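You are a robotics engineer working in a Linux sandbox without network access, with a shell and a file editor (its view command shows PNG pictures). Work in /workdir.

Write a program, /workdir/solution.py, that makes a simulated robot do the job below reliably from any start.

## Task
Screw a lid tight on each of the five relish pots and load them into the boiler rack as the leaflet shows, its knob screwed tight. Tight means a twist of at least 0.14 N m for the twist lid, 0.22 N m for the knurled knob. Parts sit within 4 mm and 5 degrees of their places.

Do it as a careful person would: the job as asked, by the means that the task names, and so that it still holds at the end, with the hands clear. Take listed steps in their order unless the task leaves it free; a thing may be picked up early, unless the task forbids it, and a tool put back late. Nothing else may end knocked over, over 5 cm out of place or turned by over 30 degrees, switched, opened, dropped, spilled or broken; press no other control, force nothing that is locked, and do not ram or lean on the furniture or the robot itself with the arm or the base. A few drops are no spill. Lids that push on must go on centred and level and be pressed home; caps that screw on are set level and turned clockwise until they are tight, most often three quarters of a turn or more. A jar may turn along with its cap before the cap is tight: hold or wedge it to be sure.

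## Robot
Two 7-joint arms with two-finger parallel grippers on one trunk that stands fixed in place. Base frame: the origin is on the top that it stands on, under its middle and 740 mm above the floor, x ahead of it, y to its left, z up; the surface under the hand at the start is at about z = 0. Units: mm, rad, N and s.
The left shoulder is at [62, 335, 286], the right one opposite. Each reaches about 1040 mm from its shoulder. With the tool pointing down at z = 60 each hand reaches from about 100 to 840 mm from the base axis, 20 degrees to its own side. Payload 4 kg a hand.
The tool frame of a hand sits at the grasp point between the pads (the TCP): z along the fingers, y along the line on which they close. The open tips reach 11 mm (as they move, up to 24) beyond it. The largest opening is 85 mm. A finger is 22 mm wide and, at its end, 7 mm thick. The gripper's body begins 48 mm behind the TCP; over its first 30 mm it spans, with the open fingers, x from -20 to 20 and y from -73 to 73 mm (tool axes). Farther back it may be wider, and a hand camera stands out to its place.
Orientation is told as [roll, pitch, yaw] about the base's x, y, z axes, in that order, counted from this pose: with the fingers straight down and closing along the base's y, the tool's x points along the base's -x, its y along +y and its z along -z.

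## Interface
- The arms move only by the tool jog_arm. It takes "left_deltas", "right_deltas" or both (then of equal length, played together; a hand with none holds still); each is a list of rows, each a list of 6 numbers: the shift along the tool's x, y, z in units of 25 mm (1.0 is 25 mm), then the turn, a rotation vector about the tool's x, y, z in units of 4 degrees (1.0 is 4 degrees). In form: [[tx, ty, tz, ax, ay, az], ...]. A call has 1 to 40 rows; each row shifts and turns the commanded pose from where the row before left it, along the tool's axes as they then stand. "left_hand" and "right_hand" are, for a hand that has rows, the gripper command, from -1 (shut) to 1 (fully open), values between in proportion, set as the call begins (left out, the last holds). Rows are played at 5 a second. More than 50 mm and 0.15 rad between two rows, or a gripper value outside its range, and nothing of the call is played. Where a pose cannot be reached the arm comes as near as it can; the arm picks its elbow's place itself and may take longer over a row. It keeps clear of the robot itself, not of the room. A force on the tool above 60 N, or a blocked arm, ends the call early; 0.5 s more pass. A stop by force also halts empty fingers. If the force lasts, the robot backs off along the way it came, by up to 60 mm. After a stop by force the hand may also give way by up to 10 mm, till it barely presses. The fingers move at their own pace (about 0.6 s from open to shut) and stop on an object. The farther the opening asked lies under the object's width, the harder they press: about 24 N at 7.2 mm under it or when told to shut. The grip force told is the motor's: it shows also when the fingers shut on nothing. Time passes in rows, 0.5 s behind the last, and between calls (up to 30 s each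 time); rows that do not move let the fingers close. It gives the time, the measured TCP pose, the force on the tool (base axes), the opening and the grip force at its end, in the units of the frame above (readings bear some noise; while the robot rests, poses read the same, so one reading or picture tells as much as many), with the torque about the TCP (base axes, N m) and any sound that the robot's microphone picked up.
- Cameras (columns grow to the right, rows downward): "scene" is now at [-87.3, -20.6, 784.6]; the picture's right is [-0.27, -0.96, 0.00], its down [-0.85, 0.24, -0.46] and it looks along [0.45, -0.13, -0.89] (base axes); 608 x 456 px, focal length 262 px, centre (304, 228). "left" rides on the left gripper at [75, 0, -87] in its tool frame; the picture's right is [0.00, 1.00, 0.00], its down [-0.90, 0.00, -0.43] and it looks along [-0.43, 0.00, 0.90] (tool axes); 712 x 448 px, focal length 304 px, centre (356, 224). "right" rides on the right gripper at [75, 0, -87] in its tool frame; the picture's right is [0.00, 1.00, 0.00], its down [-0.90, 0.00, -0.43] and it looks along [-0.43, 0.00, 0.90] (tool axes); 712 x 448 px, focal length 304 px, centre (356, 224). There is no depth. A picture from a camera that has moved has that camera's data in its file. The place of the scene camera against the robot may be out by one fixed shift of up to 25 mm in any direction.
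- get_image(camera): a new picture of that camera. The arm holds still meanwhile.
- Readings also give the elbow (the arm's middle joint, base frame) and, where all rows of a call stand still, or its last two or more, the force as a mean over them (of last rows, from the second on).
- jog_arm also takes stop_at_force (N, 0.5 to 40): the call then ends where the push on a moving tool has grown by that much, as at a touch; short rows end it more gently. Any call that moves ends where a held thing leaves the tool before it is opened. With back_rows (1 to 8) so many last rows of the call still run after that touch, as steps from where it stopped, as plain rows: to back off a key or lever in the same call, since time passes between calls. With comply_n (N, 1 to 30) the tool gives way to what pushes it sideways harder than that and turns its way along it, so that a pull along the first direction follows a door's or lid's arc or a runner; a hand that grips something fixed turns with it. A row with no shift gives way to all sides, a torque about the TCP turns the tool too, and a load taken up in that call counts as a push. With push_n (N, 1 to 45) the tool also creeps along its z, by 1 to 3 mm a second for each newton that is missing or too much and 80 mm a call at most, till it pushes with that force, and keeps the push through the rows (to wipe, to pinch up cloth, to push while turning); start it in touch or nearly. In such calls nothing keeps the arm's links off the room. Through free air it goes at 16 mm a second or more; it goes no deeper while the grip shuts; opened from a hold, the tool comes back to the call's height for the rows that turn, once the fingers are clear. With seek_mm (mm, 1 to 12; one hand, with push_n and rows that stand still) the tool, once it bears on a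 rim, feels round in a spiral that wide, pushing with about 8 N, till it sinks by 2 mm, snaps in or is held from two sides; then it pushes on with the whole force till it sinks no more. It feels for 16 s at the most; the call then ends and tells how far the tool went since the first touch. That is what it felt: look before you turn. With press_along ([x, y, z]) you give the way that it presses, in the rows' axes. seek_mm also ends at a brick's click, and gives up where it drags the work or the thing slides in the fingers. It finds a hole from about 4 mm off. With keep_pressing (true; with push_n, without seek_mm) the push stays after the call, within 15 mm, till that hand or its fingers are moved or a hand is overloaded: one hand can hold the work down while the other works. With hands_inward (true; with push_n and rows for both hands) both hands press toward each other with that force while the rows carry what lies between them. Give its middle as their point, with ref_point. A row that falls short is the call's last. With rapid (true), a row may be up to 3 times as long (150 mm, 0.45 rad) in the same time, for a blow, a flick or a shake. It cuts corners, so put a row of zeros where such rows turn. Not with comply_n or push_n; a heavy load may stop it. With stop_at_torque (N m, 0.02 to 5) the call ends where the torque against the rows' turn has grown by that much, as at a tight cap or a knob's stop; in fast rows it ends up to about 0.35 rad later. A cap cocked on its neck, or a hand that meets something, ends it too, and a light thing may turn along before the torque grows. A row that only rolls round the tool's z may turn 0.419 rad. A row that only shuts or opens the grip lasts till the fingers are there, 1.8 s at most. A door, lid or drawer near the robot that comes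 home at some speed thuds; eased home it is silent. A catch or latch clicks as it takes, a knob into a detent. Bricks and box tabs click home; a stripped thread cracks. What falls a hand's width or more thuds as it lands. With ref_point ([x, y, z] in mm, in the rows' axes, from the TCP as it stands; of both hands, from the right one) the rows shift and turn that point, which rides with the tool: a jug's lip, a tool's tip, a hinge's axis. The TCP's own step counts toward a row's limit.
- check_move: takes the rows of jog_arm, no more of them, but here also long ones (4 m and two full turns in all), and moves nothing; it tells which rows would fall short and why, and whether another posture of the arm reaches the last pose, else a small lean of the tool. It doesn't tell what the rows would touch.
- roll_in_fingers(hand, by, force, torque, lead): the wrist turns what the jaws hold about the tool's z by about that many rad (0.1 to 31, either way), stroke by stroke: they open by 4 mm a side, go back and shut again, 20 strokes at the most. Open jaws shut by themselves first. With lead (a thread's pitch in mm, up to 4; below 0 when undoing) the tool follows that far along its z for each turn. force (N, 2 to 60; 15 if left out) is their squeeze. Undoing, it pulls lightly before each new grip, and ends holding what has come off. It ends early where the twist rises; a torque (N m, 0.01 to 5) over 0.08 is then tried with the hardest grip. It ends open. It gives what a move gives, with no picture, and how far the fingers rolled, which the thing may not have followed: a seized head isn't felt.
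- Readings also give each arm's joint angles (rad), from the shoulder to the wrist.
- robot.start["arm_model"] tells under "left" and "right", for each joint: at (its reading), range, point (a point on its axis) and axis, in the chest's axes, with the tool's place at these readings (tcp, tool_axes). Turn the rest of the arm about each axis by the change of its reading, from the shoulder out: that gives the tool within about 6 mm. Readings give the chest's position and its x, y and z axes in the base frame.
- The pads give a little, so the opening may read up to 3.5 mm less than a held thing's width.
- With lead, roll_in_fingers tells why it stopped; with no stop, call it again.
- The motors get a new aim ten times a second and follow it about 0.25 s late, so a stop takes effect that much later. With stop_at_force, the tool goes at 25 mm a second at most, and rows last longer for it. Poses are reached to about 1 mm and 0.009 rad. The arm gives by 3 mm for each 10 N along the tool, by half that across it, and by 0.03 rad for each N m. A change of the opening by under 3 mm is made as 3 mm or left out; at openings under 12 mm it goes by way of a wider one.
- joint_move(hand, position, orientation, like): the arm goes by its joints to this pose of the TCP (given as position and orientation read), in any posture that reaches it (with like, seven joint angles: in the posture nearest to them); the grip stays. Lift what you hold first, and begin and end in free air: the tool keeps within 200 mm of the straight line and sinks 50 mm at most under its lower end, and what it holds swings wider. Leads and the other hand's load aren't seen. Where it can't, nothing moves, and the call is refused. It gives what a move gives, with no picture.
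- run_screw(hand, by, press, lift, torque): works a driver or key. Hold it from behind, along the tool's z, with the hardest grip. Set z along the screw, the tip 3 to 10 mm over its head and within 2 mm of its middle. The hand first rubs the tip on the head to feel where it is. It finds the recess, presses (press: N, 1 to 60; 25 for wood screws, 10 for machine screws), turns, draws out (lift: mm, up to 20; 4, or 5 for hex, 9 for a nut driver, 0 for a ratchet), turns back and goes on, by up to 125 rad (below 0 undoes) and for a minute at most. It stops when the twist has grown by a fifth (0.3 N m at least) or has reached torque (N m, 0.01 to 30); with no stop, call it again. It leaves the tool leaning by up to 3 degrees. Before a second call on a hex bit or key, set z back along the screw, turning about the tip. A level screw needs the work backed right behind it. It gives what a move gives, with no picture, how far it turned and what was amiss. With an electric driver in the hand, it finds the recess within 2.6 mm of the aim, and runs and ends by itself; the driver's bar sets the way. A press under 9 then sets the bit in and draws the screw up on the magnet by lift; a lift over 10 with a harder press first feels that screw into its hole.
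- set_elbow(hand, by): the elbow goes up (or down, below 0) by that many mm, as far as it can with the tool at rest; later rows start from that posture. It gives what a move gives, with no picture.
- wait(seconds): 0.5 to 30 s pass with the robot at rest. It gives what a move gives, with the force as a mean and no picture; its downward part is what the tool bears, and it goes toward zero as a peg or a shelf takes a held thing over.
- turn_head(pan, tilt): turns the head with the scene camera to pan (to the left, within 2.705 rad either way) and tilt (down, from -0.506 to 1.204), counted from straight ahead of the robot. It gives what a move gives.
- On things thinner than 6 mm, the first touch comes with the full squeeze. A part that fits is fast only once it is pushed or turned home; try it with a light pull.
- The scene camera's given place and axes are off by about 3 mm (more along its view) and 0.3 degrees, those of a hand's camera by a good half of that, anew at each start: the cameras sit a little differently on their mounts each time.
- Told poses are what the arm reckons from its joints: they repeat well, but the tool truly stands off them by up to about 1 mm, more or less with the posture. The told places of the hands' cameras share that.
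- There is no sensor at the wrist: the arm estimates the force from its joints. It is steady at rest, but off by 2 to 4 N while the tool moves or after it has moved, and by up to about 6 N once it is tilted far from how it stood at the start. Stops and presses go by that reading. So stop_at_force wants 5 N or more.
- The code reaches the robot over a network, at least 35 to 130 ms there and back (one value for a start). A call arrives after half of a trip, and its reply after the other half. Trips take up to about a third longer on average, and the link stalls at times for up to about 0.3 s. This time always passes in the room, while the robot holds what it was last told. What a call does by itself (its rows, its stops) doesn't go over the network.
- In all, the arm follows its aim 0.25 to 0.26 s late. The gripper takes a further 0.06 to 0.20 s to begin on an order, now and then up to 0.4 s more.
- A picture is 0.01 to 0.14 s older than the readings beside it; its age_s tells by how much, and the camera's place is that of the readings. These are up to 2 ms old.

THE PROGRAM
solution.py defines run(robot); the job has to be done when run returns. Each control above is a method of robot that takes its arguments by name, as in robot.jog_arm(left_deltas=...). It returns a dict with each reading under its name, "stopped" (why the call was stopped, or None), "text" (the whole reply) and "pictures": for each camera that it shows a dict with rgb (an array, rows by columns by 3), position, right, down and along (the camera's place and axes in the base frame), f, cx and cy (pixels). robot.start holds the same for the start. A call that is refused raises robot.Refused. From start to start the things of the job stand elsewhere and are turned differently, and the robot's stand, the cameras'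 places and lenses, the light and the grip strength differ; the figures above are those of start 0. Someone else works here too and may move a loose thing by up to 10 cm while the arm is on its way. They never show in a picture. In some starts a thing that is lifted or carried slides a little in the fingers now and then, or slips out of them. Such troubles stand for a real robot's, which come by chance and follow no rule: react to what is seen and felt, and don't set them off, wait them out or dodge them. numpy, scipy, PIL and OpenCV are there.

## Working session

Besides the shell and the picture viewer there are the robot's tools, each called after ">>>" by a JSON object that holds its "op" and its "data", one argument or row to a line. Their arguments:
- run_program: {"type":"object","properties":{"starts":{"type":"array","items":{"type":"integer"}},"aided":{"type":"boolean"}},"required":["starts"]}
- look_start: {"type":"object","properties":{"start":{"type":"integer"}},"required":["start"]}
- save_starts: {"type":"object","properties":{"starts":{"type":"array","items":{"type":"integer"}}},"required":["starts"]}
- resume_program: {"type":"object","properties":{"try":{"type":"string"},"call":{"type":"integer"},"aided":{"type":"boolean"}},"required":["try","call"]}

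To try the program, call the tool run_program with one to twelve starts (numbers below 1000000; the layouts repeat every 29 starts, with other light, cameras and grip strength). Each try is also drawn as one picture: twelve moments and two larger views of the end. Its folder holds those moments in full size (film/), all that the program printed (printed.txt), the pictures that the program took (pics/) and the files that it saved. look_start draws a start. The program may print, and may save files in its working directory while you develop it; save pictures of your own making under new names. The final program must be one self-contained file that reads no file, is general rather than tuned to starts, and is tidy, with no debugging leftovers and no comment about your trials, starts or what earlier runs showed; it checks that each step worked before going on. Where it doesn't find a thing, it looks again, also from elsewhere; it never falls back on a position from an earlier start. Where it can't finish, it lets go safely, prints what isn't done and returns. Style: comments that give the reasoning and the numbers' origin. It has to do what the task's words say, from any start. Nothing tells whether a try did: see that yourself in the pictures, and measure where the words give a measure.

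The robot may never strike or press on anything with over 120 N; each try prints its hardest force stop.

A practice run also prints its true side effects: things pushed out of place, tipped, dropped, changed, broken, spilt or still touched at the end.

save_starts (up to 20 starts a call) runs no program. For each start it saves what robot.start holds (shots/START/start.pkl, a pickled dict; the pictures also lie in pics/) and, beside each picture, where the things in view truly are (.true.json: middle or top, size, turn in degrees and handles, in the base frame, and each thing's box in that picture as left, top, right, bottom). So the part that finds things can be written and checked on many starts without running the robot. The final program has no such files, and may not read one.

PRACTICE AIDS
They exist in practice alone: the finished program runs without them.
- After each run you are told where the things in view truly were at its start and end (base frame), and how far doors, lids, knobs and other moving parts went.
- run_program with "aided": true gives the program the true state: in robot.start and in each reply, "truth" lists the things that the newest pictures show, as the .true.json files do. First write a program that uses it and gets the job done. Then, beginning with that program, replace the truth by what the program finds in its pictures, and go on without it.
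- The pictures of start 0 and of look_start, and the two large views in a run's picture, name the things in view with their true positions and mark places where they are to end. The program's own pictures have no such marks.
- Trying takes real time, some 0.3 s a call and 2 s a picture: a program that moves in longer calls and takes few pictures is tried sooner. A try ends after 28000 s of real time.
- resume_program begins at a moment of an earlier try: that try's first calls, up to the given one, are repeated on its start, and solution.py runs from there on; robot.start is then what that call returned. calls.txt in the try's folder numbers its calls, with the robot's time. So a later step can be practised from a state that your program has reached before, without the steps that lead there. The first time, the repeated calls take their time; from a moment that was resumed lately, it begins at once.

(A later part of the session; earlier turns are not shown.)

```bash
cd /workdir && ls -la . src dev && cat mk.sh && wc -l src/*.py && cat src/1_model.py
```

```text
.:
total 108
drwxr-xr-x  9 agent agent  4096 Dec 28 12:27 .
drwxr-xr-x 22 root  root   4096 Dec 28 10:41 ..
drwxr-xr-x  2 agent agent  4096 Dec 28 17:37 dev
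-rw-r--r--  1 agent agent   719 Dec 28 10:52 lay.py
-rwxr-xr-x  1 agent agent   369 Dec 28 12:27 mk.sh
drwxr-xr-x  2 agent agent  4096 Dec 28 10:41 pics
drwxr-xr-x 60 agent agent  4096 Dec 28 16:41 runs
drwxr-xr-x 31 agent agent  4096 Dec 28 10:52 shots
-rw-r--r--  1 agent agent 63391 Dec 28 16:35 solution.py
drwxr-xr-x  2 agent agent  4096 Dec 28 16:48 src
drwxr-xr-x  3 agent agent  4096 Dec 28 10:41 start0
drwxr-xr-x  2 agent agent  4096 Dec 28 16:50 v

dev:
total 188
drwxr-xr-x 2 agent agent  4096 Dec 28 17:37 .
drwxr-xr-x 9 agent agent  4096 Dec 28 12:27 ..
-rw-r--r-- 1 agent agent 30303 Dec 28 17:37 4_job_old.py.txt
-rw-r--r-- 1 agent agent  4465 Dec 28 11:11 b1.py
-rw-r--r-- 1 agent agent  2073 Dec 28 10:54 base0.py
-rw-r--r-- 1 agent agent  1338 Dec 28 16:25 col.py
-rw-r--r-- 1 agent agent   641 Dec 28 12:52 dbg.py
-rw-r--r-- 1 agent agent  1572 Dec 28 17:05 det.py
-rw-r--r-- 1 agent agent  1006 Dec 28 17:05 det2.py
-rw-r--r-- 1 agent agent   912 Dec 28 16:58 det3.py
-rw-r--r-- 1 agent agent  1273 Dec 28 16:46 ds.py
-rw-r--r-- 1 agent agent  2955 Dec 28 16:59 ev.py
-rw-r--r-- 1 agent agent   844 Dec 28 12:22 fing.py
-rw-r--r-- 1 agent agent  1211 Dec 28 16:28 fm.py
-rw-r--r-- 1 agent agent   953 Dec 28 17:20 hold.py
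-rw-r--r-- 1 agent agent  2000 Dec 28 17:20 hold2.py
-rw-r--r-- 1 agent agent  1444 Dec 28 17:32 hold3.py
-rw-r--r-- 1 agent agent  1175 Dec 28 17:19 hv.py
-rw-r--r-- 1 agent agent  1170 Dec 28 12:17 ikfit.py
-rw-r--r-- 1 agent agent  1180 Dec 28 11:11 kin0.py
-rw-r--r-- 1 agent agent   612 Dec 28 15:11 lg.py
-rw-r--r-- 1 agent agent  1083 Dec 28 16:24 lidrel.py
-rw-r--r-- 1 agent agent  7734 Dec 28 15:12 mock.py
-rw-r--r-- 1 agent agent  1533 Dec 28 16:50 ov.py
-rwxr-xr-x 1 agent agent   270 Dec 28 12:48 pm.sh
-rw-r--r-- 1 agent agent  1154 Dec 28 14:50 res_truth.py
-rw-r--r-- 1 agent agent  3238 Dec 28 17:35 rk.py
-rw-r--r-- 1 agent agent  1457 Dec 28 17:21 rk2.py
-rw-r--r-- 1 agent agent   740 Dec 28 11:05 sheet.py
-rw-r--r-- 1 agent agent   390 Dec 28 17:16 st.py
-rw-r--r-- 1 agent agent   965 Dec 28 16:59 sur.py
-rw-r--r-- 1 agent agent  1235 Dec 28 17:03 sur2.py
-rw-r--r-- 1 agent agent  1177 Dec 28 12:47 tab.py
-rw-r--r-- 1 agent agent  1086 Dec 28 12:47 tables.json
-rw-r--r-- 1 agent agent   948 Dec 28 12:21 top.py
-rw-r--r-- 1 agent agent  2024 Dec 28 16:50 tune.py
-rw-r--r-- 1 agent agent  2805 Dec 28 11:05 vis.py
-rw-r--r-- 1 agent agent  1142 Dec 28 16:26 z.py

src:
total 112
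drwxr-xr-x 2 agent agent  4096 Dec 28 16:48 .
drwxr-xr-x 9 agent agent  4096 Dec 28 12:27 ..
-rw-r--r-- 1 agent agent 16906 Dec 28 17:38 1_model.py
-rw-r--r-- 1 agent agent 24117 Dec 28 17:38 2_eyes.py
-rw-r--r-- 1 agent agent  4728 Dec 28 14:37 2_truth.py
-rw-r--r-- 1 agent agent  7647 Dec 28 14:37 3_room.py
-rw-r--r-- 1 agent agent 34383 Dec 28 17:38 4_job.py
-rw-r--r-- 1 agent agent  4217 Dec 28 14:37 9_dev.py
#!/bin/bash
# mk.sh truth|dev|final
cd /workdir
case $1 in
 truth) cat src/1_model.py src/2_truth.py src/3_room.py src/4_job.py src/9_dev.py > solution.py;;
 dev) cat src/1_model.py src/2_eyes.py src/3_room.py src/4_job.py src/9_dev.py > solution.py;;
 final) cat src/1_model.py src/2_eyes.py src/3_room.py src/4_job.py > solution.py;;
esac
python -c "import solution"
  389 src/1_model.py
  437 src/2_eyes.py
   81 src/2_truth.py
  141 src/3_room.py
  693 src/4_job.py
   60 src/9_dev.py
 1801 total
"""Load the boiler rack in the leaflet's order: divider, pots, lids, clamp disc, knob.

Lengths are in mm, angles in rad, and places in the base frame, with the table at z = 0.
The parts' sizes were measured in close pictures and with the fingers' opening.
"""
import heapq
from collections import Counter, defaultdict
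from copy import copy
from dataclasses import dataclass, replace
from functools import lru_cache
from itertools import islice, pairwise, product
from math import acos, atan2, cos, pi, radians, sin, sqrt, tan

import cv2
import numpy as np
from scipy.optimize import least_squares
from scipy.spatial.transform import Rotation

UP = np.array([0.0, 0.0, 1.0])


class Trouble(Exception):
    """A step did not go as it should; the message says how."""


def heading(angle):
    return np.array([cos(angle), sin(angle), 0.0])


def wrap(angle, period=2 * pi):
    return (angle + period / 2) % period - period / 2


def apart(a, b):
    """Distance between two places as seen from above."""
    return float(np.hypot(a[0] - b[0], a[1] - b[1]))


def circle(radius, z, count):
    angles = np.arange(count) * 2 * pi / count
    return np.column_stack([radius * np.cos(angles), radius * np.sin(angles), np.full(count, z)])


# ---------------------------------------------------------------------------- the parts

@dataclass(frozen=True)
class Kind:
    name: str
    count: int
    solids: tuple        # stacked cylinders (radius, top) that enclose it
    width: float = 0.0   # what the opening reads when it is held
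    tips: float = 0.0    # height of the fingertips over its foot when it is held

    @property
    def radius(self):
        return self.solids[0][0]

    @property
    def height(self):
        return self.solids[-1][1]


RACK = Kind("rack", 1, ((94, 4), (7, 103)))
# Taken by the hub, with the tips clear of the rings and the palm clear of the rack's stud.
DIVIDER = Kind("divider", 1, ((88, 29), (12.5, 52)), width=24, tips=33)
# Taken by the body, which ends 50 up, with the tips over the divider's rings.
POT = Kind("pot", 5, ((27, 68),), width=54, tips=33)
# The fingers thicken 5 mm over their tips; held so high, they pass over the neighbouring lids.
LID = Kind("lid", 5, ((26.5, 11),), width=52, tips=3.5)
DISC = Kind("disc", 1, ((69.5, 3), (13, 18)), width=26, tips=5)
KNOB = Kind("knob", 1, ((18, 33),), width=36, tips=15)
KINDS = (RACK, DISC, DIVIDER, POT, LID, KNOB)   # in the order in which they are told apart
# A pot with its lid on is taken by the lid, with the tips just over the glass's shoulder.
CLOSED_POT = Kind("closed pot", 5, ((27, 70.3),), width=52, tips=53)

FIFTH = 2 * pi / 5
RING_ORBIT = 56.0              # from the divider's hub to the middle of a ring
RING_TO_HOLES = radians(-18)   # the leaflet shows the rings so far from the rack's straight rows of holes
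PLATE_TOP, POST_TOP, STUD_TOP = 4.0, 75.0, 103.0
LID_STARTS, LID_HOME = 66.3, 63.3   # a lid's foot where its thread begins, and half a turn later
KNOB_STARTS, KNOB_HOME = 100.7, 93.0   # the same for the knob, which takes six turns
KNOB_PITCH = 1.25                   # M8


@dataclass(eq=False)
class Thing:
    kind: Kind
    foot: np.ndarray     # the middle of its underside
    angle: float = 0.0   # towards a ring (divider) or along a straight row of holes (rack)
    blur: float = 0.0    # how far off its place may be
    done: bool = False   # screwed tight or, for the divider, turned as the leaflet shows

    def ring(self, index):
        return self.foot + RING_ORBIT * heading(self.angle + index * FIFTH)


# ---------------------------------------------------------------------------- the arms

# From the robot's arm model: the shoulder, the three lengths from there to the TCP, and the
# distances from shoulder to wrist that the elbow's range leaves, less a margin.
SHOULDER = np.array([60.0, 330.0, 286.0])
UPPER_ARM, FOREARM, HAND = 421.0, 314.0, 310.0
NEAREST, FARTHEST = 255.0, 722.0
WIDE_OPEN = 85.0
PAD_HALF_WIDTH = 11.0


def tip_reach(opening):
    """How far the fingertips lie beyond the TCP: they swing on 57 mm links, from 11 to 24."""
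    return 10.7 + 0.96 * (sqrt(57.15 ** 2 - (opening / 2 - 4.9) ** 2) - 43)


@dataclass(frozen=True)
class Pose:
    """A tool pose whose fingers close level, so that a held thing stays upright.

    yaw is the heading of the camera's side; with lean the fingers point that way.
    """
    at: np.ndarray
    yaw: float
    lean: float = 0.0

    @property
    def axes(self):
        x = heading(self.yaw) * cos(self.lean) + UP * sin(self.lean)
        z = heading(self.yaw) * sin(self.lean) - UP * cos(self.lean)
        return np.column_stack([x, heading(self.yaw - pi / 2), z])

    def moved(self, shift):
        return Pose(self.at + shift, self.yaw, self.lean)

    def raised(self, by):
        return self.moved(UP * by)

    def level(self, z):
        return self.raised(z - self.at[2])

    def back(self, by):
        return self.moved(-by * self.axes[:, 2])


def holding(kind, foot, yaw, lean):
    """The pose in which the pads' middle line, 10 mm behind the tips, crosses the thing's axis."""
    crossing = foot + UP * (kind.tips + PAD_HALF_WIDTH * abs(sin(lean)) + 10 * cos(lean))
    return Pose(crossing, yaw, lean).back(tip_reach(kind.width) - 10)


def line(start, end, step=40.0):
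    """Poses along a straight move, within a row's limits of 50 mm and 0.15 rad."""
    shift, turn, tilt = end.at - start.at, wrap(end.yaw - start.yaw), end.lean - start.lean
    count = int(max(np.linalg.norm(shift) / step, np.hypot(turn, tilt) / 0.125)) + 1
    return [Pose(start.at + shift * s, start.yaw + turn * s, start.lean + tilt * s)
            for s in np.arange(1, count + 1) / count]


@lru_cache
def hand_spheres(opening):
    """Spheres (x, y, z, radius) in tool axes that stand for the fingers, body, camera and wrist."""
    tip, face = tip_reach(opening), opening / 2
    half = [(x, face + 3.5, tip - back, 3.5) for x in (-8, 0, 8) for back in (3.5, 12, 22, 33)]
    half += [(x, face + 9, tip - back, 5) for x in (-3, 3) for back in (10, 20, 30, 40)]
    half += [(x, face + out, tip - back, 8) for x in (-8, 8) for out, back in ((12, 44), (26, 50))]
    half += [(x, y, z, 13) for x in (-8, 8) for y in (20, 40, 60) for z in (-60, -80)]
    half += [(x, y, -92, 20) for x in (50, 78) for y in (10, 30)]
    middle = [(0, 0, -60, 13), (0, 0, -105, 40)] + [(0, 0, z, 46) for z in (-150, -200, -250, -HAND)]
    return np.array(half + [(x, -y, z, r) for x, y, z, r in half] + middle, float)


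@dataclass
class Load:
    thing: Thing
    offset: np.ndarray   # its foot in tool axes
    lean: float          # the tool's lean, with which it stands upright
    angle: float         # its angle less the tool's yaw


class Arm:
    def __init__(self, link, name):
        self.link, self.name = link, name
        self.side = 1 if name == "left" else -1
        self.shoulder = SHOULDER * [1, self.side, 1]
        self.load = None
        self.opening = self.opening_sent = WIDE_OPEN   # a new opening goes out with the next rows
        self.aim_at, self.aim_axes = self.at, self.axes

    def reading(self, name):
        return np.array(self.link.readings[f"{self.name}_{name}"], float)

    @property
    def at(self):
        return self.reading("position")

    @property
    def axes(self):
        return Rotation.from_euler("xyz", self.reading("orientation")).as_matrix() @ np.diag([-1.0, 1, -1])

    @property
    def width(self):
        return float(self.reading("grip_width"))

    @property
    def twist(self):
        """The torque on the tool about the vertical. Its offset is steady only while the arm rests."""
        return float(self.reading("ft_torque")[2])

    @property
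    def pose(self):
        """The commanded pose. The last joint's reading tells which way round the wrist is wound."""
        x, y, z = self.aim_axes.T
        roughly = self.azimuth(self.aim_at) - 0.7 * self.side * self.reading("joint angles")[6]
        return Pose(self.aim_at, roughly + wrap(atan2(y[0], -y[1]) - roughly), atan2(x[2], -z[2]))

    def azimuth(self, place):
        """The heading from the shoulder. With that yaw the last joint is in the middle of its range."""
        return atan2(place[1] - self.shoulder[1], place[0] - self.shoulder[0])

    def yaws(self, place, yaw, period, limit=radians(130)):
        """The yaws that differ from this by whole periods and twist the wrist within a limit, least first."""
        least = wrap(yaw - self.azimuth(place), period)
        twists = sorted(least + period * np.arange(-2, 3), key=abs)
        return [self.azimuth(place) + twist for twist in twists if abs(twist) <= limit]

    def polar(self, pose):
        """A pose as seen from the shoulder: azimuth, distance, height, twist and lean."""
        azimuth = self.azimuth(pose.at)
        return np.array([azimuth, apart(pose.at, self.shoulder), pose.at[2], pose.yaw - azimuth, pose.lean])

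    def cartesian(self, corner):
        azimuth, distance, z, twist, lean = corner
        return Pose(self.shoulder + distance * heading(azimuth), azimuth + twist, lean).level(z)

    def sweep(self, corners, step):
        """Poses that run evenly between polar corners: they stay in reach and within the wrist's stops."""
        poses = [self.cartesian(corners[0])]
        for a, b in zip(corners, corners[1:]):
            pieces = int(max(abs(b[0] - a[0]) / 0.3, abs(b[3] - a[3]) / 1.2)) + 1
            for corner in np.linspace(a, b, pieces + 1)[1:]:
                poses += line(poses[-1], self.cartesian(corner), step)
        return poses

    def joints(self, pose):
        """Elbow and wrist with the elbow straight up, or None if the pose is out of reach."""
        along = pose.axes[:, 2]
        wrist = pose.at - HAND * along
        span = np.linalg.norm(wrist - self.shoulder)
        if not NEAREST < span < FARTHEST or apart(wrist, self.shoulder) < 120:
            return None
        out = (wrist - self.shoulder) / span
        up = (UP - out * out[2]) / sqrt(1 - out[2] ** 2)
        ahead = (span ** 2 + UPPER_ARM ** 2 - FOREARM ** 2) / (2 * span)
        elbow = self.shoulder + out * ahead + up * sqrt(UPPER_ARM ** 2 - ahead ** 2)
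        # The wrist bends by 2.04 rad at most.
        return (elbow, wrist) if (wrist - elbow) @ along > FOREARM * cos(1.98) else None

    def spheres(self, pose, opening, load=None):
        """Spheres for the hand with its load and for the arm, or None if out of reach."""
        joints = self.joints(pose)
        if joints is None:
            return None
        hand = hand_spheres(opening).copy()
        hand[:, :3] = pose.at + hand[:, :3] @ pose.axes.T
        if load:
            foot = pose.at + pose.axes @ load.offset
            radius, top = load.thing.kind.solids[0]
            rim = [circle(r - 3, z, int(r / 3)) for r in np.arange(radius, 10, -20) for z in (3, top)]
            rim = foot + np.vstack(rim)
            hand = np.vstack([hand, np.column_stack([rim, np.full(len(rim), 3)])])
        elbow, wrist = joints
        links = np.vstack([np.linspace((self.shoulder + elbow) / 2, elbow, 5), np.linspace(elbow, wrist, 7)])
        return hand, np.column_stack([links, np.full(len(links), 46)])

    def pose_for(self, foot, yaw):
        """The pose that puts the load's foot there."""
        pose = Pose(foot, yaw, self.load.lean)
        return pose.moved(-pose.axes @ self.load.offset)

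    def load_foot(self):
        return self.at + self.axes @ self.load.offset

    def carried(self):
        """The load as it now stands."""
        return replace(self.load.thing, foot=self.load_foot(), angle=self.pose.yaw + self.load.angle)

    def rows(self, poses):
        at, axes, rows = self.aim_at, self.aim_axes, []
        for pose in poses:
            turn = Rotation.from_matrix(axes.T @ pose.axes).as_rotvec(degrees=True)
            rows.append([*(axes.T @ (pose.at - at) / 25), *(turn / 4)])
            at, axes = pose.at, pose.axes
        return np.array(rows).tolist()

    def play(self, rows, **options):
        """Play rows and keep track of the commanded pose. Returns why it stopped, or None."""
        if self.opening != self.opening_sent:
            options[f"{self.name}_hand"] = 2 * self.opening / WIDE_OPEN - 1
        stopped = self.link.call("jog_arm", **{f"{self.name}_deltas": rows}, **options)["stopped"]
        self.opening_sent = self.opening
        for row in np.array(rows):
            self.aim_at = self.aim_at + self.aim_axes @ row[:3] * 25
            self.aim_axes = self.aim_axes @ Rotation.from_rotvec(row[3:] * 4, degrees=True).as_matrix()
        # The tool scatters by half a mm round its aim, so a reading corrects the reckoned aim
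        # only in part. After a stop or a larger miss the reading is all there is to go by.
        miss = Rotation.from_matrix(self.aim_axes.T @ self.axes).as_rotvec()
        lost = stopped or np.linalg.norm(self.at - self.aim_at) > 2 or np.linalg.norm(miss) > 0.02
        trust = 1.0 if lost else 0.3
        self.aim_at = self.aim_at + trust * (self.at - self.aim_at)
        self.aim_axes = self.aim_axes @ Rotation.from_rotvec(trust * miss).as_matrix()
        return stopped

    def follow(self, poses):
        """Move through free air. Two rows of rest at the end let the next picture be still."""
        poses = poses + poses[-1:] * 2
        for first in range(0, len(poses), 40):
            stopped = self.play(self.rows(poses[first:first + 40]))
            if stopped:
                raise Trouble(f"the {self.name} arm {stopped}")

    def go(self, *corners, step=30.0, within=4.0):
        """Move in straight lines, and correct until the tool is within so many mm of the last pose."""
        goal = corners[-1]
        for _ in range(4):
            self.follow([pose for a, b in zip((self.pose, *corners), corners) for pose in line(a, b, step)])
            if np.linalg.norm(self.at - goal.at) < within:
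                return
            corners = [goal]
        if np.linalg.norm(self.at - goal.at) > 4:
            raise Trouble(f"the {self.name} hand did not get to its aim")

    def feel(self, pose, step=2.0):
        """Move until something is touched; 7 N is over the 4 N that the estimate may be off."""
        step = max(step, np.linalg.norm(pose.at - self.aim_at) / 38)
        return bool(self.play(self.rows(line(self.pose, pose, step)), stop_at_force=7))

    def spin(self, angle, per_row, **options):
        """Turn clockwise, as seen from above, about the tool's own axis."""
        count = int(np.ceil(abs(angle) / per_row))
        return self.play([[0, 0, 0, 0, 0, float(np.degrees(angle)) / count / 4]] * count, **options)

    def press(self, force, **options):
        """Push straight down on the spot."""
        return self.play([[0] * 6] * 5, push_n=force, press_along=(-self.aim_axes[2]).tolist(), **options)

    def ease(self):
        """Take a push of 6 N off: the arm has given by 1.8 mm under it."""
        self.play([[0, 0, -1.8 / 25, 0, 0, 0]])

    def grip(self, opening):
        self.opening = opening
        self.play([[0] * 6] * 2)

    def can_follow(self, poses):
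        """Ask the robot, which also knows its own body and its present posture."""
        rows = self.rows(poses[:-1][::len(poses) // 39 + 1] + poses[-1:])
        return "every row is in reach" in self.link.call("check_move", **{f"{self.name}_deltas": rows})["text"]

    def lift_elbow(self):
        """Jogging lets the elbow stray sideways, towards the wall or the mast: bring it back up."""
        joints = self.joints(self.pose)
        if joints and np.linalg.norm(self.reading("elbow") - joints[0]) > 90:
            self.link.call("set_elbow", hand=self.name, by=300)
            self.aim_at, self.aim_axes = self.at, self.axes

    def unwind(self, pose):
        """Go by the joints to an upright pose, with the elbow up and the wrist untwisted."""
        elbow, wrist = self.joints(pose)
        upper, fore = (elbow - self.shoulder) / UPPER_ARM, (wrist - elbow) / FOREARM
        raised, bent = atan2(upper @ heading(pose.yaw), upper[2]), acos(upper @ fore)
        self.link.call("joint_move", hand=self.name, position=pose.at.tolist(),
                       orientation=[0, 0, wrap(pose.yaw + pi)],
                       like=[-self.side * pose.yaw, raised, 0, bent, 0, pi - raised - bent, 0])
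        self.aim_at, self.aim_axes = self.at, self.axes


class Link:
    """The robot and its newest readings."""

    def __init__(self, robot):
        self.robot, self.readings = robot, robot.start

    def call(self, control, **arguments):
        try:
            reply = getattr(self.robot, control)(**arguments)
        except self.robot.Refused as refusal:
            raise Trouble(f"{control} was refused: {refusal}") from refusal
        if "left_position" in reply:
            self.readings = reply
        return reply
```

```bash
cd /workdir && cat src/4_job.py
```

```text
# ---------------------------------------------------------------------------- the job

LEANS = np.radians([0, -10, 12, -20, 24, -30, 34, 42, 50, 58, 65])   # tried in turn until a thing is in reach
RACK_LEAN = radians(25)   # with more lean than this the camera sees too little of the rack
LOOK_BACK = 130.0   # from so far behind a grasp the hand camera shows the largest part whole
CLEAR = 185.0       # a hand at this height carries any load over the rack's stud
SPARE = 16.0        # the fingers come down so much wider than the thing; in the rack there is room for half
MISREAD = 3.5       # the pads give, so the opening may read so far from a held thing's width
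LIFT = 15.0         # a thing leaves and nears the table straight up and down for so far
LID_STROKE = radians(60)     # the last 24 degrees of the thread, and what the pads give
KNOB_STROKE = radians(225)   # five of the knob's eight flats, so that each grip meets two


@dataclass
class Grasp:
    arm: Arm
    pose: Pose
    merit: float


class Job:
    def __init__(self, robot):
        self.link = Link(robot)
        self.arms = [Arm(self.link, "left"), Arm(self.link, "right")]
        self.room = Room(self.arms)
        self.eyes = Eyes(self.link, self.room)
        self.parking = {}
        self.rack = self.divider = None
        self.surveyed = self.troubled = False
        self.working = self.arms[0]   # the arm that was last sent somewhere
        self.tried = Counter()        # how often each grasp was chosen: a repeat counts against it

    def placed(self, kind):
        return self.room.known(kind, self.room.loaded)

    def to_do(self):
        """The steps that are still due, in the leaflet's order; what the rack and the hand hold decides."""
        held = self.working.load and self.working.load.thing
        closed, knob = self.placed(CLOSED_POT), self.placed(KNOB)
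        steps = [(self.troubled, "clearing up", self.recover),
                 (not self.surveyed, "finding the parts", self.begin),
                 (not self.divider, "setting the divider", self.set_divider),
                 (not (self.divider and self.divider.done), "turning the divider", self.turn_divider),
                 (held and not held.done, "tightening a lid", self.tighten_lid),
                 (held, "putting a closed pot back", self.seat_pot),
                 (len(self.placed(POT) + closed) < POT.count, "setting the pots", self.set_pot),
                 (not all(pot.done for pot in closed), "lifting a pot to tighten its lid", self.lift_out),
                 (len(closed) < POT.count, "setting the lids", self.set_lid),
                 (not self.placed(DISC), "setting the disc", self.set_disc),
                 (not knob, "setting the knob", self.set_knob),
                 (not (knob and knob[0].done), "tightening the knob", self.tighten_knob)]
        return [(name, step) for due, name, step in steps if due]

    # ------------------------------------------------------------------ moving about

    def travel(self, arm, goal):
        """Park the other arm, then take a clear way to the goal."""
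        self.park(self.other(arm))
        self.working = arm
        self.take_way(arm, goal)

    def take_way(self, arm, goal):
        shunned = []
        while len(shunned) < 6 and (way := self.room.way(arm, goal, shunned)):
            poses = arm.sweep(way, 28.0 if arm.load else 40.0)[1:]
            if arm.can_follow(poses):
                arm.follow(poses)
                arm.lift_elbow()
                if np.linalg.norm(arm.at - goal.at) > 4:
                    arm.go(goal)
                return
            shunned.append(way)
        raise Trouble(f"no clear way for the {arm.name} arm")

    def other(self, arm):
        return self.arms[arm is self.arms[0]]

    def park(self, arm):
        if np.linalg.norm(arm.at - self.parking[arm].at) > 10:
            self.take_way(arm, self.parking[arm])

    @staticmethod
    def aloft(arm, outward, distance=380.0, lean=0.0):
        """A pose high over the leaflet, so many degrees to the arm's own side."""
        azimuth = arm.side * radians(outward)
        return Pose(arm.shoulder + distance * heading(azimuth), azimuth, lean).level(400)

    # ------------------------------------------------------------------ finding things

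    def look(self, arm):
        """Take a picture with this hand, and check the hold on its load."""
        picture = self.eyes.from_hand(arm)
        if not arm.load:
            return picture
        kind = arm.load.thing.kind
        if abs(arm.width - kind.width) > MISREAD or not self.eyes.measure_load(picture, arm):
            raise Trouble(f"the {kind.name} has slipped in the fingers")
        # The divider hides little: the rack shows through its rings.
        return picture if kind is DIVIDER else picture.without([hull(arm.carried())])

    def look_at_rack(self, arm):
        picture, expected = self.look(arm), self.rack.foot
        if not self.eyes.measure_rack(picture, self.rack):
            raise Trouble("the rack does not show")
        if apart(self.rack.foot, expected) > 12:
            raise Trouble("the rack has been moved")
        return picture

    def begin(self):
        """Find the table, the leaflet and the parts, and true up the hand cameras on the rack."""
        for arm in self.arms:
            # Straight up first; turned inwards, the hand is then clear of a wall on either side.
            arm.go(arm.pose.level(400))
        for arm in sorted(self.arms, key=lambda arm: arm.side * arm.at[1], reverse=True):
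            arm.unwind(self.aloft(arm, -10))
        from_head, from_hands = [self.eyes.from_head(pan) for pan in HEAD_PANS], []
        for arm in self.arms:
            from_hands.append(self.look(arm))
            arm.go(self.aloft(arm, -10, 560, radians(35)))
            from_hands.append(self.look(arm))
            arm.go(self.aloft(arm, -10))
        self.eyes.map_room(from_head, from_hands)
        for arm in self.arms:
            for pose in (self.aloft(arm, 25), self.aloft(arm, 10), self.aloft(arm, 0, 280), self.aloft(arm, -10, 280)):
                self.parking[arm] = pose
                if self.room.wall_gap(arm.spheres(pose, WIDE_OPEN)[0]) > 30:
                    break
            self.room.rest(arm, self.parking[arm], WIDE_OPEN)
        self.search({kind: kind.count for kind in KINDS})
        if not self.room.known(RACK):
            raise Trouble("no rack in sight")
        self.rack = self.room.known(RACK)[0]
        for arm in self.arms:
            self.true_up(arm)
        self.surveyed = True

    def search(self, wanted):
        """Look from further places until so many loose parts of each kind are known."""
        def complete():
            return all(len(self.room.known(kind)) >= count for kind, count in wanted.items())

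        for pan in HEAD_PANS:
            if self.surveyed and not complete():
                self.eyes.update(self.eyes.from_head(pan))
        for (distance, lean), outward, arm in product(((420, 0), (600, 25), (280, 0), (760, 45)),
                                                      (-40, 30, -10, -75), self.arms):
            if complete():
                return
            pose = self.aloft(arm, outward, distance, radians(lean)).level(330)
            if self.room.gap(arm, [pose], WIDE_OPEN) > 10 and self.room.way(arm, pose):
                self.travel(arm, pose)
                self.eyes.update(self.look(arm))

    def true_up(self, arm):
        """Look at the rack from two opposite sides: the camera's own error changes sign between them."""
        pictures = []
        for _ in range(6):
            pose = Pose(self.rack.foot + UP * 175, arm.azimuth(self.rack.foot) + radians(80 if pictures else -80))
            if self.room.gap(arm, [pose], WIDE_OPEN) < 10:
                return
            self.travel(arm, pose)
            picture = self.look(arm)
            self.eyes.update(picture)
            if not self.eyes.measure_rack(picture, self.rack) or apart(self.rack.foot, pose.at) > 12:
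                pictures = []
            elif pictures:
                return self.eyes.calibrate(arm, [*pictures, picture], self.rack)
            else:
                pictures = [picture]
        raise Trouble("could not measure the rack")

    # ------------------------------------------------------------------ picking up and putting down

    def room_at(self, arm, thing, pose):
        """The least gap as the open fingers come up to the thing along their own line."""
        poses = [pose.back(by) for by in (0, 15, 30, 55, 90)]
        return self.room.gap(arm, poses, thing.kind.width + SPARE, ignore=[thing])

    def grasp(self, arm, thing, foot, lean):
        """The best grasp with this lean on the thing at that place, or None."""
        grasps = []
        for twist in range(-105, 106, 15):
            pose = holding(thing.kind, foot, arm.azimuth(foot) + radians(twist), lean)
            if arm.joints(pose):
                gap = min(self.room_at(arm, thing, pose),
                          self.room.gap(arm, [pose.back(LOOK_BACK)], WIDE_OPEN, ignore=[thing]) - 4)
                # Room beyond 14 mm is no gain; twist, lean and a long reach all cost accuracy.
                cost = abs(twist) * (0.04 + 0.1 * abs(lean)) + 15 * abs(lean) + 0.01 * apart(foot, arm.shoulder)
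                if gap > 2:
                    grasps.append(Grasp(arm, pose, min(gap, 14) - cost))
        for grasp in sorted(grasps, key=lambda grasp: -grasp.merit):
            load = Load(thing, grasp.pose.axes.T @ (foot - grasp.pose.at), lean, 0.0)
            if any(True for _ in self.room.exits(arm, grasp.pose.raised(LIFT), thing.kind.width, load)):
                return grasp
        return None

    def plan(self, thing, serves):
        """The thing, a grasp for it, and a stopover if that hand cannot take it straight in; or None.

        serves(arm, lean) tells whether a hand that holds it so can put it into the rack.
        """
        def key(grasp):
            return thing, grasp.arm, grasp.pose.lean

        def direct(grasp):
            return bool(abs(grasp.pose.lean) < RACK_LEAN and serves(grasp.arm, grasp.pose.lean))

        def worth(grasp):
            return grasp.merit + 40 * direct(grasp) + 2 * (grasp.arm is self.working) - 5 * self.tried[key(grasp)]

        grasps = []
        for arm in self.arms:
            found = (self.grasp(arm, thing, thing.foot, lean) for lean in LEANS)
            grasps += islice(filter(None, found), 3)
        takers = [arm for arm in self.arms if serves(arm, 0.0)]
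        for grasp in sorted(grasps, key=worth, reverse=True):
            if not self.room.way(grasp.arm, grasp.pose.back(LOOK_BACK)):
                continue
            stopover = None if direct(grasp) else self.resting_place(thing, grasp.arm, grasp.pose.lean, takers)
            if direct(grasp) or stopover:
                self.tried[key(grasp)] += 1
                return thing, grasp, stopover
        return None

    def resting_place(self, thing, arm, lean, takers):
        """A free place and yaw where this hand can set the thing down and one of the takers take it."""
        def cost(entry):
            return apart(entry[0], thing.foot) + apart(entry[0], self.rack.foot) - 4 * min(entry[1], 60)

        def well_in_reach(taker, place):
            return 300 < apart(place, taker.shoulder) < 650

        for place, _ in sorted(self.room.free_places(thing), key=cost):
            if any(well_in_reach(taker, place) for taker in takers):
                giving = self.grasp(arm, thing, place, lean)
                if giving and any(self.grasp(taker, thing, place, 0.0) for taker in takers):
                    return place, giving.pose.yaw
        return None

    def fetch(self, kind, serves):
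        """Get a thing of that kind into a hand that can put it into the rack; returns that hand."""
        near = self.rack.foot
        for _ in range(8):
            self.search({kind: 1})
            things = sorted(self.room.known(kind), key=lambda thing: apart(thing.foot, near))
            plan = next(filter(None, (self.plan(thing, serves) for thing in things)), None)
            if not plan:
                # They may be likenesses seen from afar: the next try looks for them afresh.
                self.room.loose = [thing for thing in self.room.loose if thing not in things]
                raise Trouble(f"no {kind.name} {'can be brought to the rack' if things else 'is in sight'}")
            thing, grasp, stopover = plan
            if self.pick(grasp, thing):
                if not stopover:
                    return grasp.arm
                self.put_down(grasp.arm, *stopover)
            near = thing.foot
        raise Trouble(f"could not get hold of a {kind.name}")

    def pick(self, grasp, thing):
        """Look, grasp and lift. False if the thing was not where it was thought to be."""
        arm, kind, expected = grasp.arm, thing.kind, thing.foot
        arm.opening = WIDE_OPEN
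        self.travel(arm, grasp.pose.back(LOOK_BACK))
        picture = self.look(arm)
        self.eyes.update(picture)
        if thing not in self.room.loose or apart(thing.foot, expected) > 20:
            return False
        if not self.eyes.measure(picture, thing):
            self.room.loose.remove(thing)
            return False
        pose = holding(kind, thing.foot, grasp.pose.yaw, grasp.pose.lean)
        if self.room_at(arm, thing, pose) < 1:
            return False
        # One more look with the tips just over it, since someone may have moved it meanwhile.
        arm.opening = kind.width + SPARE
        short = min((kind.height - kind.tips + 14) / cos(pose.lean), 60)
        arm.go(pose.back(LOOK_BACK - 30), pose.back(short), within=0.8)
        if not (self.eyes.confirm(self.look(arm), thing) and self.take_hold(arm, thing, pose)):
            arm.opening = kind.width + SPARE
            arm.follow([arm.pose] * 2)
            arm.go(pose.back(90))
            return False
        self.room.loose.remove(thing)
        arm.go(pose.raised(LIFT), step=6)
        return True

    @staticmethod
    def take_hold(arm, thing, pose):
        """Feel the way to the grasp and shut the fingers; False if they meet something or miss the thing."""
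        # The force estimate jumps now and then, so a touch counts only if it comes again.
        if arm.feel(pose, 3.5) and arm.feel(pose):
            return False
        arm.grip(0)
        if abs(arm.width - thing.kind.width) > MISREAD:
            return False
        # The pads have drawn it to the middle between them.
        arm.load = Load(thing, arm.axes.T @ (thing.foot - arm.at) * [1, 0, 1], pose.lean, thing.angle - pose.yaw)
        return True

    def put_down(self, arm, place, yaw):
        self.travel(arm, arm.pose_for(place + UP * (LIFT + 5), yaw))
        self.eyes.measure_load(self.eyes.from_hand(arm), arm)
        for _ in range(3):
            if not arm.feel(arm.pose_for(place - UP * 4, yaw)) or arm.load_foot()[2] < 3:
< truncated lines 305-397 >
...lf.rack)
        yaw = arm.yaws(self.rack.foot, self.rack.angle + RING_TO_HOLES - arm.load.angle, FIFTH)[0]
        # Its hub is 10 mm over its feet, so it meets the stud when they are that far below the tip.
        self.insert(arm, self.on_post(PLATE_TOP), yaw, entry=STUD_TOP - 10)
        self.divider = self.leave(arm, self.on_post(PLATE_TOP), SPARE)

    def turn_divider(self):
        """The round hub may have turned in the fingers: check the rings' angle, and put it right."""
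        arm = self.working
        for attempt in range(4):
            self.eyes.measure_holes(self.look_at_rack(arm), self.rack)
            miss = wrap(self.rack.angle + RING_TO_HOLES - self.divider.angle, FIFTH)
            # 4 mm are allowed, of which the pots' play takes 1.5; a degree is one more.
            if abs(miss) < radians(1 + attempt / 3):
                self.divider.done = True
                return
            pose = holding(DIVIDER, self.divider.foot, arm.pose.yaw, arm.pose.lean)
            arm.opening = DIVIDER.width + SPARE
            arm.go(pose.level(arm.at[2]), pose.raised(STUD_TOP - DIVIDER.tips), within=0.8)
            if not self.take_hold(arm, self.divider, pose):
                raise Trouble("the fingers have missed the hub")
            arm.load = None
            arm.go(holding(DIVIDER, self.divider.foot + UP, pose.yaw + miss, pose.lean))
            self.divider.angle += miss
            arm.grip(DIVIDER.width + SPARE)
            arm.go(arm.pose.level(CLEAR))
        raise Trouble("the divider's rings do not stand as the leaflet shows")

    def empty_rings(self, arm, lean):
        """The empty rings that the hand can serve, each with a yaw."""
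        yaws = {ring: self.across_spoke(arm, self.divider.ring(ring), lean) for ring in range(POT.count)
                if not self.pot_in(ring)}
        return {ring: yaw for ring, yaw in yaws.items() if yaw is not None}

    def pot_in(self, ring):
        pots = self.placed(POT) + self.placed(CLOSED_POT)
        return next((pot for pot in pots if apart(pot.foot, self.divider.ring(ring)) < POT.radius), None)

    def set_pot(self):
        self.fetch(CLOSED_POT if CLOSED_POT in self.eyes.sought else POT, self.empty_rings)
        self.seat_pot()

    def seat_pot(self):
        arm = self.working
        ring, yaw = self.rarest(self.empty_rings(arm, arm.load.lean), self.empty_rings(self.other(arm), 0.0))
        self.bring(arm, self.divider.ring(ring), yaw, CLEAR - 28 + arm.load.thing.kind.tips)
        seat = self.divider.ring(ring)
        self.insert(arm, seat, yaw + wrap(self.spoke(seat) - yaw, pi), entry=PLATE_TOP + DIVIDER.solids[0][1])
        self.leave(arm, seat, SPARE / 2)
        self.eyes.sought = KINDS

    # ------------------------------------------------------------------ the lids

    def strokes(self, arm):
        """The open pots that the hand can serve, each with the first and last yaw of a stroke.

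        The thread is half a turn long: the stroke takes nearly all of that if there is room.
        It ends with the fingers along or across the spoke, where they can open between the lids.
        """
        found = {}
        for pot, stroke in product(self.placed(POT), np.radians([170, 125, 80])):
            foot = pot.foot + UP * (LID_HOME - PLATE_TOP)
            for middle in arm.yaws(foot, self.spoke(foot) + stroke / 2, pi / 2, radians(135) - stroke / 2):
                yaws = np.linspace(middle + stroke / 2, middle - stroke / 2, 8)
                if pot not in found and self.reaches(arm, LID, foot, yaws):
                    found[pot] = yaws[0], yaws[-1]
        return found

    def set_lid(self):
        arm = self.fetch(LID, lambda arm, lean: not lean and self.strokes(arm))
        pot, (first, last) = self.rarest(self.strokes(arm), self.strokes(self.other(arm)))
        # The pot has 1.5 mm of play in its ring, so the lid is aimed at the pot itself.
        if not self.eyes.measure(self.bring(arm, pot.foot, first, CLEAR + 20), pot, reach=4):
            raise Trouble("the open pot does not show in its ring")
        self.insert(arm, pot.foot + UP * (LID_STARTS - PLATE_TOP), first, entry=PLATE_TOP + POT.height)
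        arm.press(6)
        arm.load, pot.kind = None, CLOSED_POT
        arm.spin(first - last, radians(8), push_n=6)
        arm.ease()
        arm.grip(LID.width + SPARE / 2)
        arm.go(arm.pose.level(CLEAR))

    def meetings(self, arm):
        """Where this hand can hold out a closed pot: the pot's foot, its first pose, and the other hand's.

        The other hand points straight away from its shoulder, which keeps its wrist untwisted.
        """
        helper = self.other(arm)
        for distance, inward in product((665, 710, 755), (62, 70, 54, 46, 38, 30)):
            yaw = -helper.side * radians(inward)
            foot = (helper.shoulder + distance * heading(yaw)) * [1, 1, 0] + UP * 160
            stroke = [holding(CLOSED_POT, foot, yaw + side * LID_STROKE / 2, 0.0) for side in (1, -1)]
            if (all(abs(pose.yaw - arm.azimuth(foot)) < radians(130) for pose in stroke)
                    and self.room.gap(arm, stroke, WIDE_OPEN) > 10):
                yield foot, stroke[0], Pose(foot + UP * 22, yaw, radians(85)).back(6)

    def lift_out(self):
        """In its ring a pot spins at about 0.1 N m, and no second hand has room there: lift it by its lid."""
        pot = next(pot for pot in self.placed(CLOSED_POT) if not pot.done)
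        for arm in (self.working, self.other(self.working)):
            yaw = self.across_spoke(arm, pot.foot)
            if yaw is not None and any(self.meetings(arm)):
                break
        else:
            raise Trouble("no hand can take the closed pot")
        arm.opening = CLOSED_POT.width + SPARE / 2
        self.travel(arm, holding(CLOSED_POT, pot.foot, yaw, 0.0).level(CLEAR + 5))
        if not self.eyes.measure(self.look_at_rack(arm), pot, reach=4):
            raise Trouble("the lid does not show on its pot")
        pose = holding(CLOSED_POT, pot.foot, yaw, 0.0)
        arm.go(pose.level(arm.at[2]), pose.raised(24), within=0.8)
        if not self.take_hold(arm, pot, pose):
            raise Trouble("the fingers have missed the lid")
        self.room.loaded.remove(pot)
        arm.go(pose.raised(40), step=8)
        arm.go(pose.level(CLEAR + 30))

    def tighten_lid(self):
        """Hold the pot with the other hand, and twist the lid until that hand feels that it is tight."""
        arm, helper = self.working, self.other(self.working)
        meeting = next(self.meetings(arm), None)
        if not meeting:
            raise Trouble("the hands cannot meet")
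        foot, first, hold = meeting
        self.travel(arm, first)
        self.look(arm)
        arm.go(arm.pose_for(foot, first.yaw), within=0.8)
        self.room.rest(arm, arm.pose, CLOSED_POT.width, arm.load)
        helper.opening = WIDE_OPEN
        try:
            self.take_way(helper, hold.back(85))
            try:
                helper.go(hold, step=12, within=1.0)
                self.twist_lid(arm, helper)
            finally:
                helper.grip(WIDE_OPEN)
                helper.go(helper.pose.back(85))
            self.park(helper)
        except Trouble:
            self.park(helper)
            raise
        finally:
            self.room.rest(arm, self.parking[arm], WIDE_OPEN)

    @staticmethod
    def twist_lid(arm, helper):
        """Hold the pot and turn the lid in small steps until it is tight.

        0.14 N m are asked for. The resting helper's reading of the twist may be off by 0.25, so
        it has to show 0.65 before the 24 degrees that are left of the thread, or 0.38 after them.
        """
        slack = helper.twist
        helper.grip(0)
        if helper.width < POT.width / 2:
            # The lid has come up alone. It is set down from the fingertips' height.
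            arm.load = Load(Thing(LID, arm.at), np.array([0, 0, tip_reach(LID.width) + 3]), 0.0, 0.0)
            raise Trouble("the lid's thread has not taken")
        if abs(helper.width - POT.width) > MISREAD:
            raise Trouble("the second hand has no hold on the pot")
        for stroke in range(4):
            if stroke:
                arm.grip(CLOSED_POT.width + SPARE / 2)
                arm.spin(-LID_STROKE, radians(20))
                arm.grip(0)
            twists = []
            for before, turned in pairwise((0, 12, 15, 18, 21, 24, 27, 30, 36, 42, 48, 54, 60)):
                arm.spin(radians(turned - before), radians(3))
                twists.append(slack - helper.twist)
                # A weak grip slips on the lid before those readings; a lasting 0.2 then has to do.
                if twists[-1] > (0.65 if turned < 24 else 0.38) or (turned == 60 and np.median(twists[-6:]) > 0.2):
                    arm.load.thing.done = True
                    return
        raise Trouble("the lid does not get tight")

    # ------------------------------------------------------------------ the disc and the knob

    def set_disc(self):
        def serves(arm, lean):
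            return self.reaches(arm, DISC, self.on_post(POST_TOP), [arm.azimuth(self.rack.foot)], lean)

        arm = self.fetch(DISC, serves)
        yaw = arm.azimuth(self.rack.foot)
        # The disc leaves the camera a band of 15 degrees; from this far back the band crosses the stud.
        self.bring(arm, self.rack.foot, yaw, 260, back=95 + 200 * tan(arm.load.lean))
        self.insert(arm, self.on_post(POST_TOP), yaw, entry=STUD_TOP)
        self.leave(arm, self.on_post(POST_TOP), SPARE)

    def set_knob(self):
        def serves(arm, lean):
            yaws = arm.azimuth(self.rack.foot) + np.linspace(-KNOB_STROKE, KNOB_STROKE, 7) / 2
            return not lean and self.reaches(arm, KNOB, self.on_post(KNOB_HOME), yaws)

        arm = self.fetch(KNOB, serves)
        yaw = arm.azimuth(self.rack.foot) + KNOB_STROKE / 2
        self.bring(arm, self.rack.foot, yaw, CLEAR + 10)
        self.insert(arm, self.on_post(KNOB_STARTS), yaw, entry=STUD_TOP)
        arm.press(5)
        arm.spin(KNOB_STROKE, radians(8), push_n=5)
        arm.ease()
        # If the thread has taken, the rack's 21 N hold the hand back from a pull of 7 mm.
        seated, knob = arm.pose, arm.carried()
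        arm.feel(seated.raised(7))
        if arm.at[2] > seated.at[2] + 5:
            raise Trouble("the knob's thread has not taken")
        self.let_go(arm, 12)
        self.room.loaded.append(replace(knob, foot=knob.foot * [1, 1, 0] + UP * (KNOB_STARTS - KNOB_PITCH / 2)))

    def tighten_knob(self):
        """Stroke by stroke until the twist rises. Past that point it grows by 0.05 N m a degree.

        The torque's reading jumps while the arm moves, so a stop proves nothing. The drop of the
        reading as the resting hand lets go does; 0.22 N m are asked for.
        """
        arm, knob = self.working, self.placed(KNOB)[0]
        for _ in range(18):
            flats = (arm.azimuth(knob.foot) + KNOB_STROKE / 2 + 0.1 - arm.pose.yaw) // (pi / 4)
            start = holding(KNOB, knob.foot, arm.pose.yaw + flats * pi / 4, 0.0)
            if flats:
                arm.spin(arm.pose.yaw - start.yaw, radians(20))
            arm.lift_elbow()
            arm.go(start.level(arm.at[2]), start)
            arm.grip(0)
            if abs(arm.width - KNOB.width) > MISREAD:
                raise Trouble("the fingers have missed the knob")
            stroke = start.yaw - arm.azimuth(knob.foot) + KNOB_STROKE / 2
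            if arm.spin(stroke, radians(10), stop_at_torque=0.3):
                arm.spin(radians(5), radians(1.5))
            held = arm.twist
            arm.grip(KNOB.width + 12)
            if held - arm.twist > 0.35:
                knob.done = True
                return arm.go(arm.pose.level(CLEAR + 15))
            sunk = KNOB_PITCH * (start.yaw - arm.pose.yaw) / (2 * pi)
            knob.foot[2] = max(knob.foot[2] - sunk, KNOB_HOME)
        raise Trouble("the knob does not get tight")

    # ------------------------------------------------------------------ when a step fails

    def recover(self):
        """Raise the hand, set down what it holds, and see anew what is where."""
        arm = self.working
        if arm.load and arm.width < arm.load.thing.kind.width - 8:
            if arm.load.thing.kind is CLOSED_POT:
                self.eyes.sought = (RACK, DISC, DIVIDER, POT, CLOSED_POT, LID, KNOB)
            arm.load = None
        if not arm.load and not arm.opening:
            arm.grip(min(arm.width + SPARE / 2, WIDE_OPEN))
        if arm.at[2] < CLEAR - 5:
            arm.go(arm.pose.level(CLEAR))
        if arm.load and not (arm.load.thing.kind is CLOSED_POT and self.eyes.measure_load(self.eyes.from_hand(arm), arm)):
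            self.put_aside(arm)
        elif self.surveyed and not arm.load and not self.placed(KNOB):
            arm.grip(WIDE_OPEN)
            self.eyes.update(self.look(arm))
        if self.divider and self.divider.done and not self.placed(DISC) and not arm.load:
            self.take_stock()
        self.troubled = False

    def take_stock(self):
        """See what is in the rack: a pot may have fallen back into its ring, or stayed behind without its lid."""
        arm = min(self.arms, key=lambda arm: abs(apart(arm.shoulder, self.rack.foot) - 450))
        self.travel(arm, Pose(self.rack.foot, arm.azimuth(self.rack.foot)).level(CLEAR + 15))
        picture = self.look_at_rack(arm)
        for ring, kind in product(range(POT.count), (POT, CLOSED_POT)):
            known, seen = self.pot_in(ring), Thing(kind, self.divider.ring(ring))
            if (not known or known.kind is not kind) and self.eyes.measure(picture, seen, reach=4):
                self.room.loaded = [thing for thing in self.room.loaded if thing is not known] + [seen]
        if all(map(self.pot_in, range(POT.count))):
            self.eyes.sought = KINDS
        disc = Thing(DISC, self.on_post(POST_TOP))
        if self.eyes.confirm(picture, disc):
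            self.room.loaded.append(disc)

    def finish(self):
        """Leave both hands empty and clear of the work."""
        try:
            if self.working.load:
                self.put_aside(self.working)
            for arm in self.parking:
                self.park(arm)
        except Trouble as trouble:
            print(f"drawing back: {trouble}")


def run(robot):
    job, failures = Job(robot), Counter()
    # A step that has failed eight times will not get better; clearing up still comes first.
    while (steps := job.to_do()) and failures[steps[0][0]] < 8:
        name, step = steps[0]
        try:
            step()
        except Trouble as trouble:
            print(f"{name}: {trouble}")
            failures[name] += 1
            job.troubled = True
    job.finish()
    print("Not done: " + ", ".join(name for name, _ in steps) if steps else "The rack is loaded.")
```

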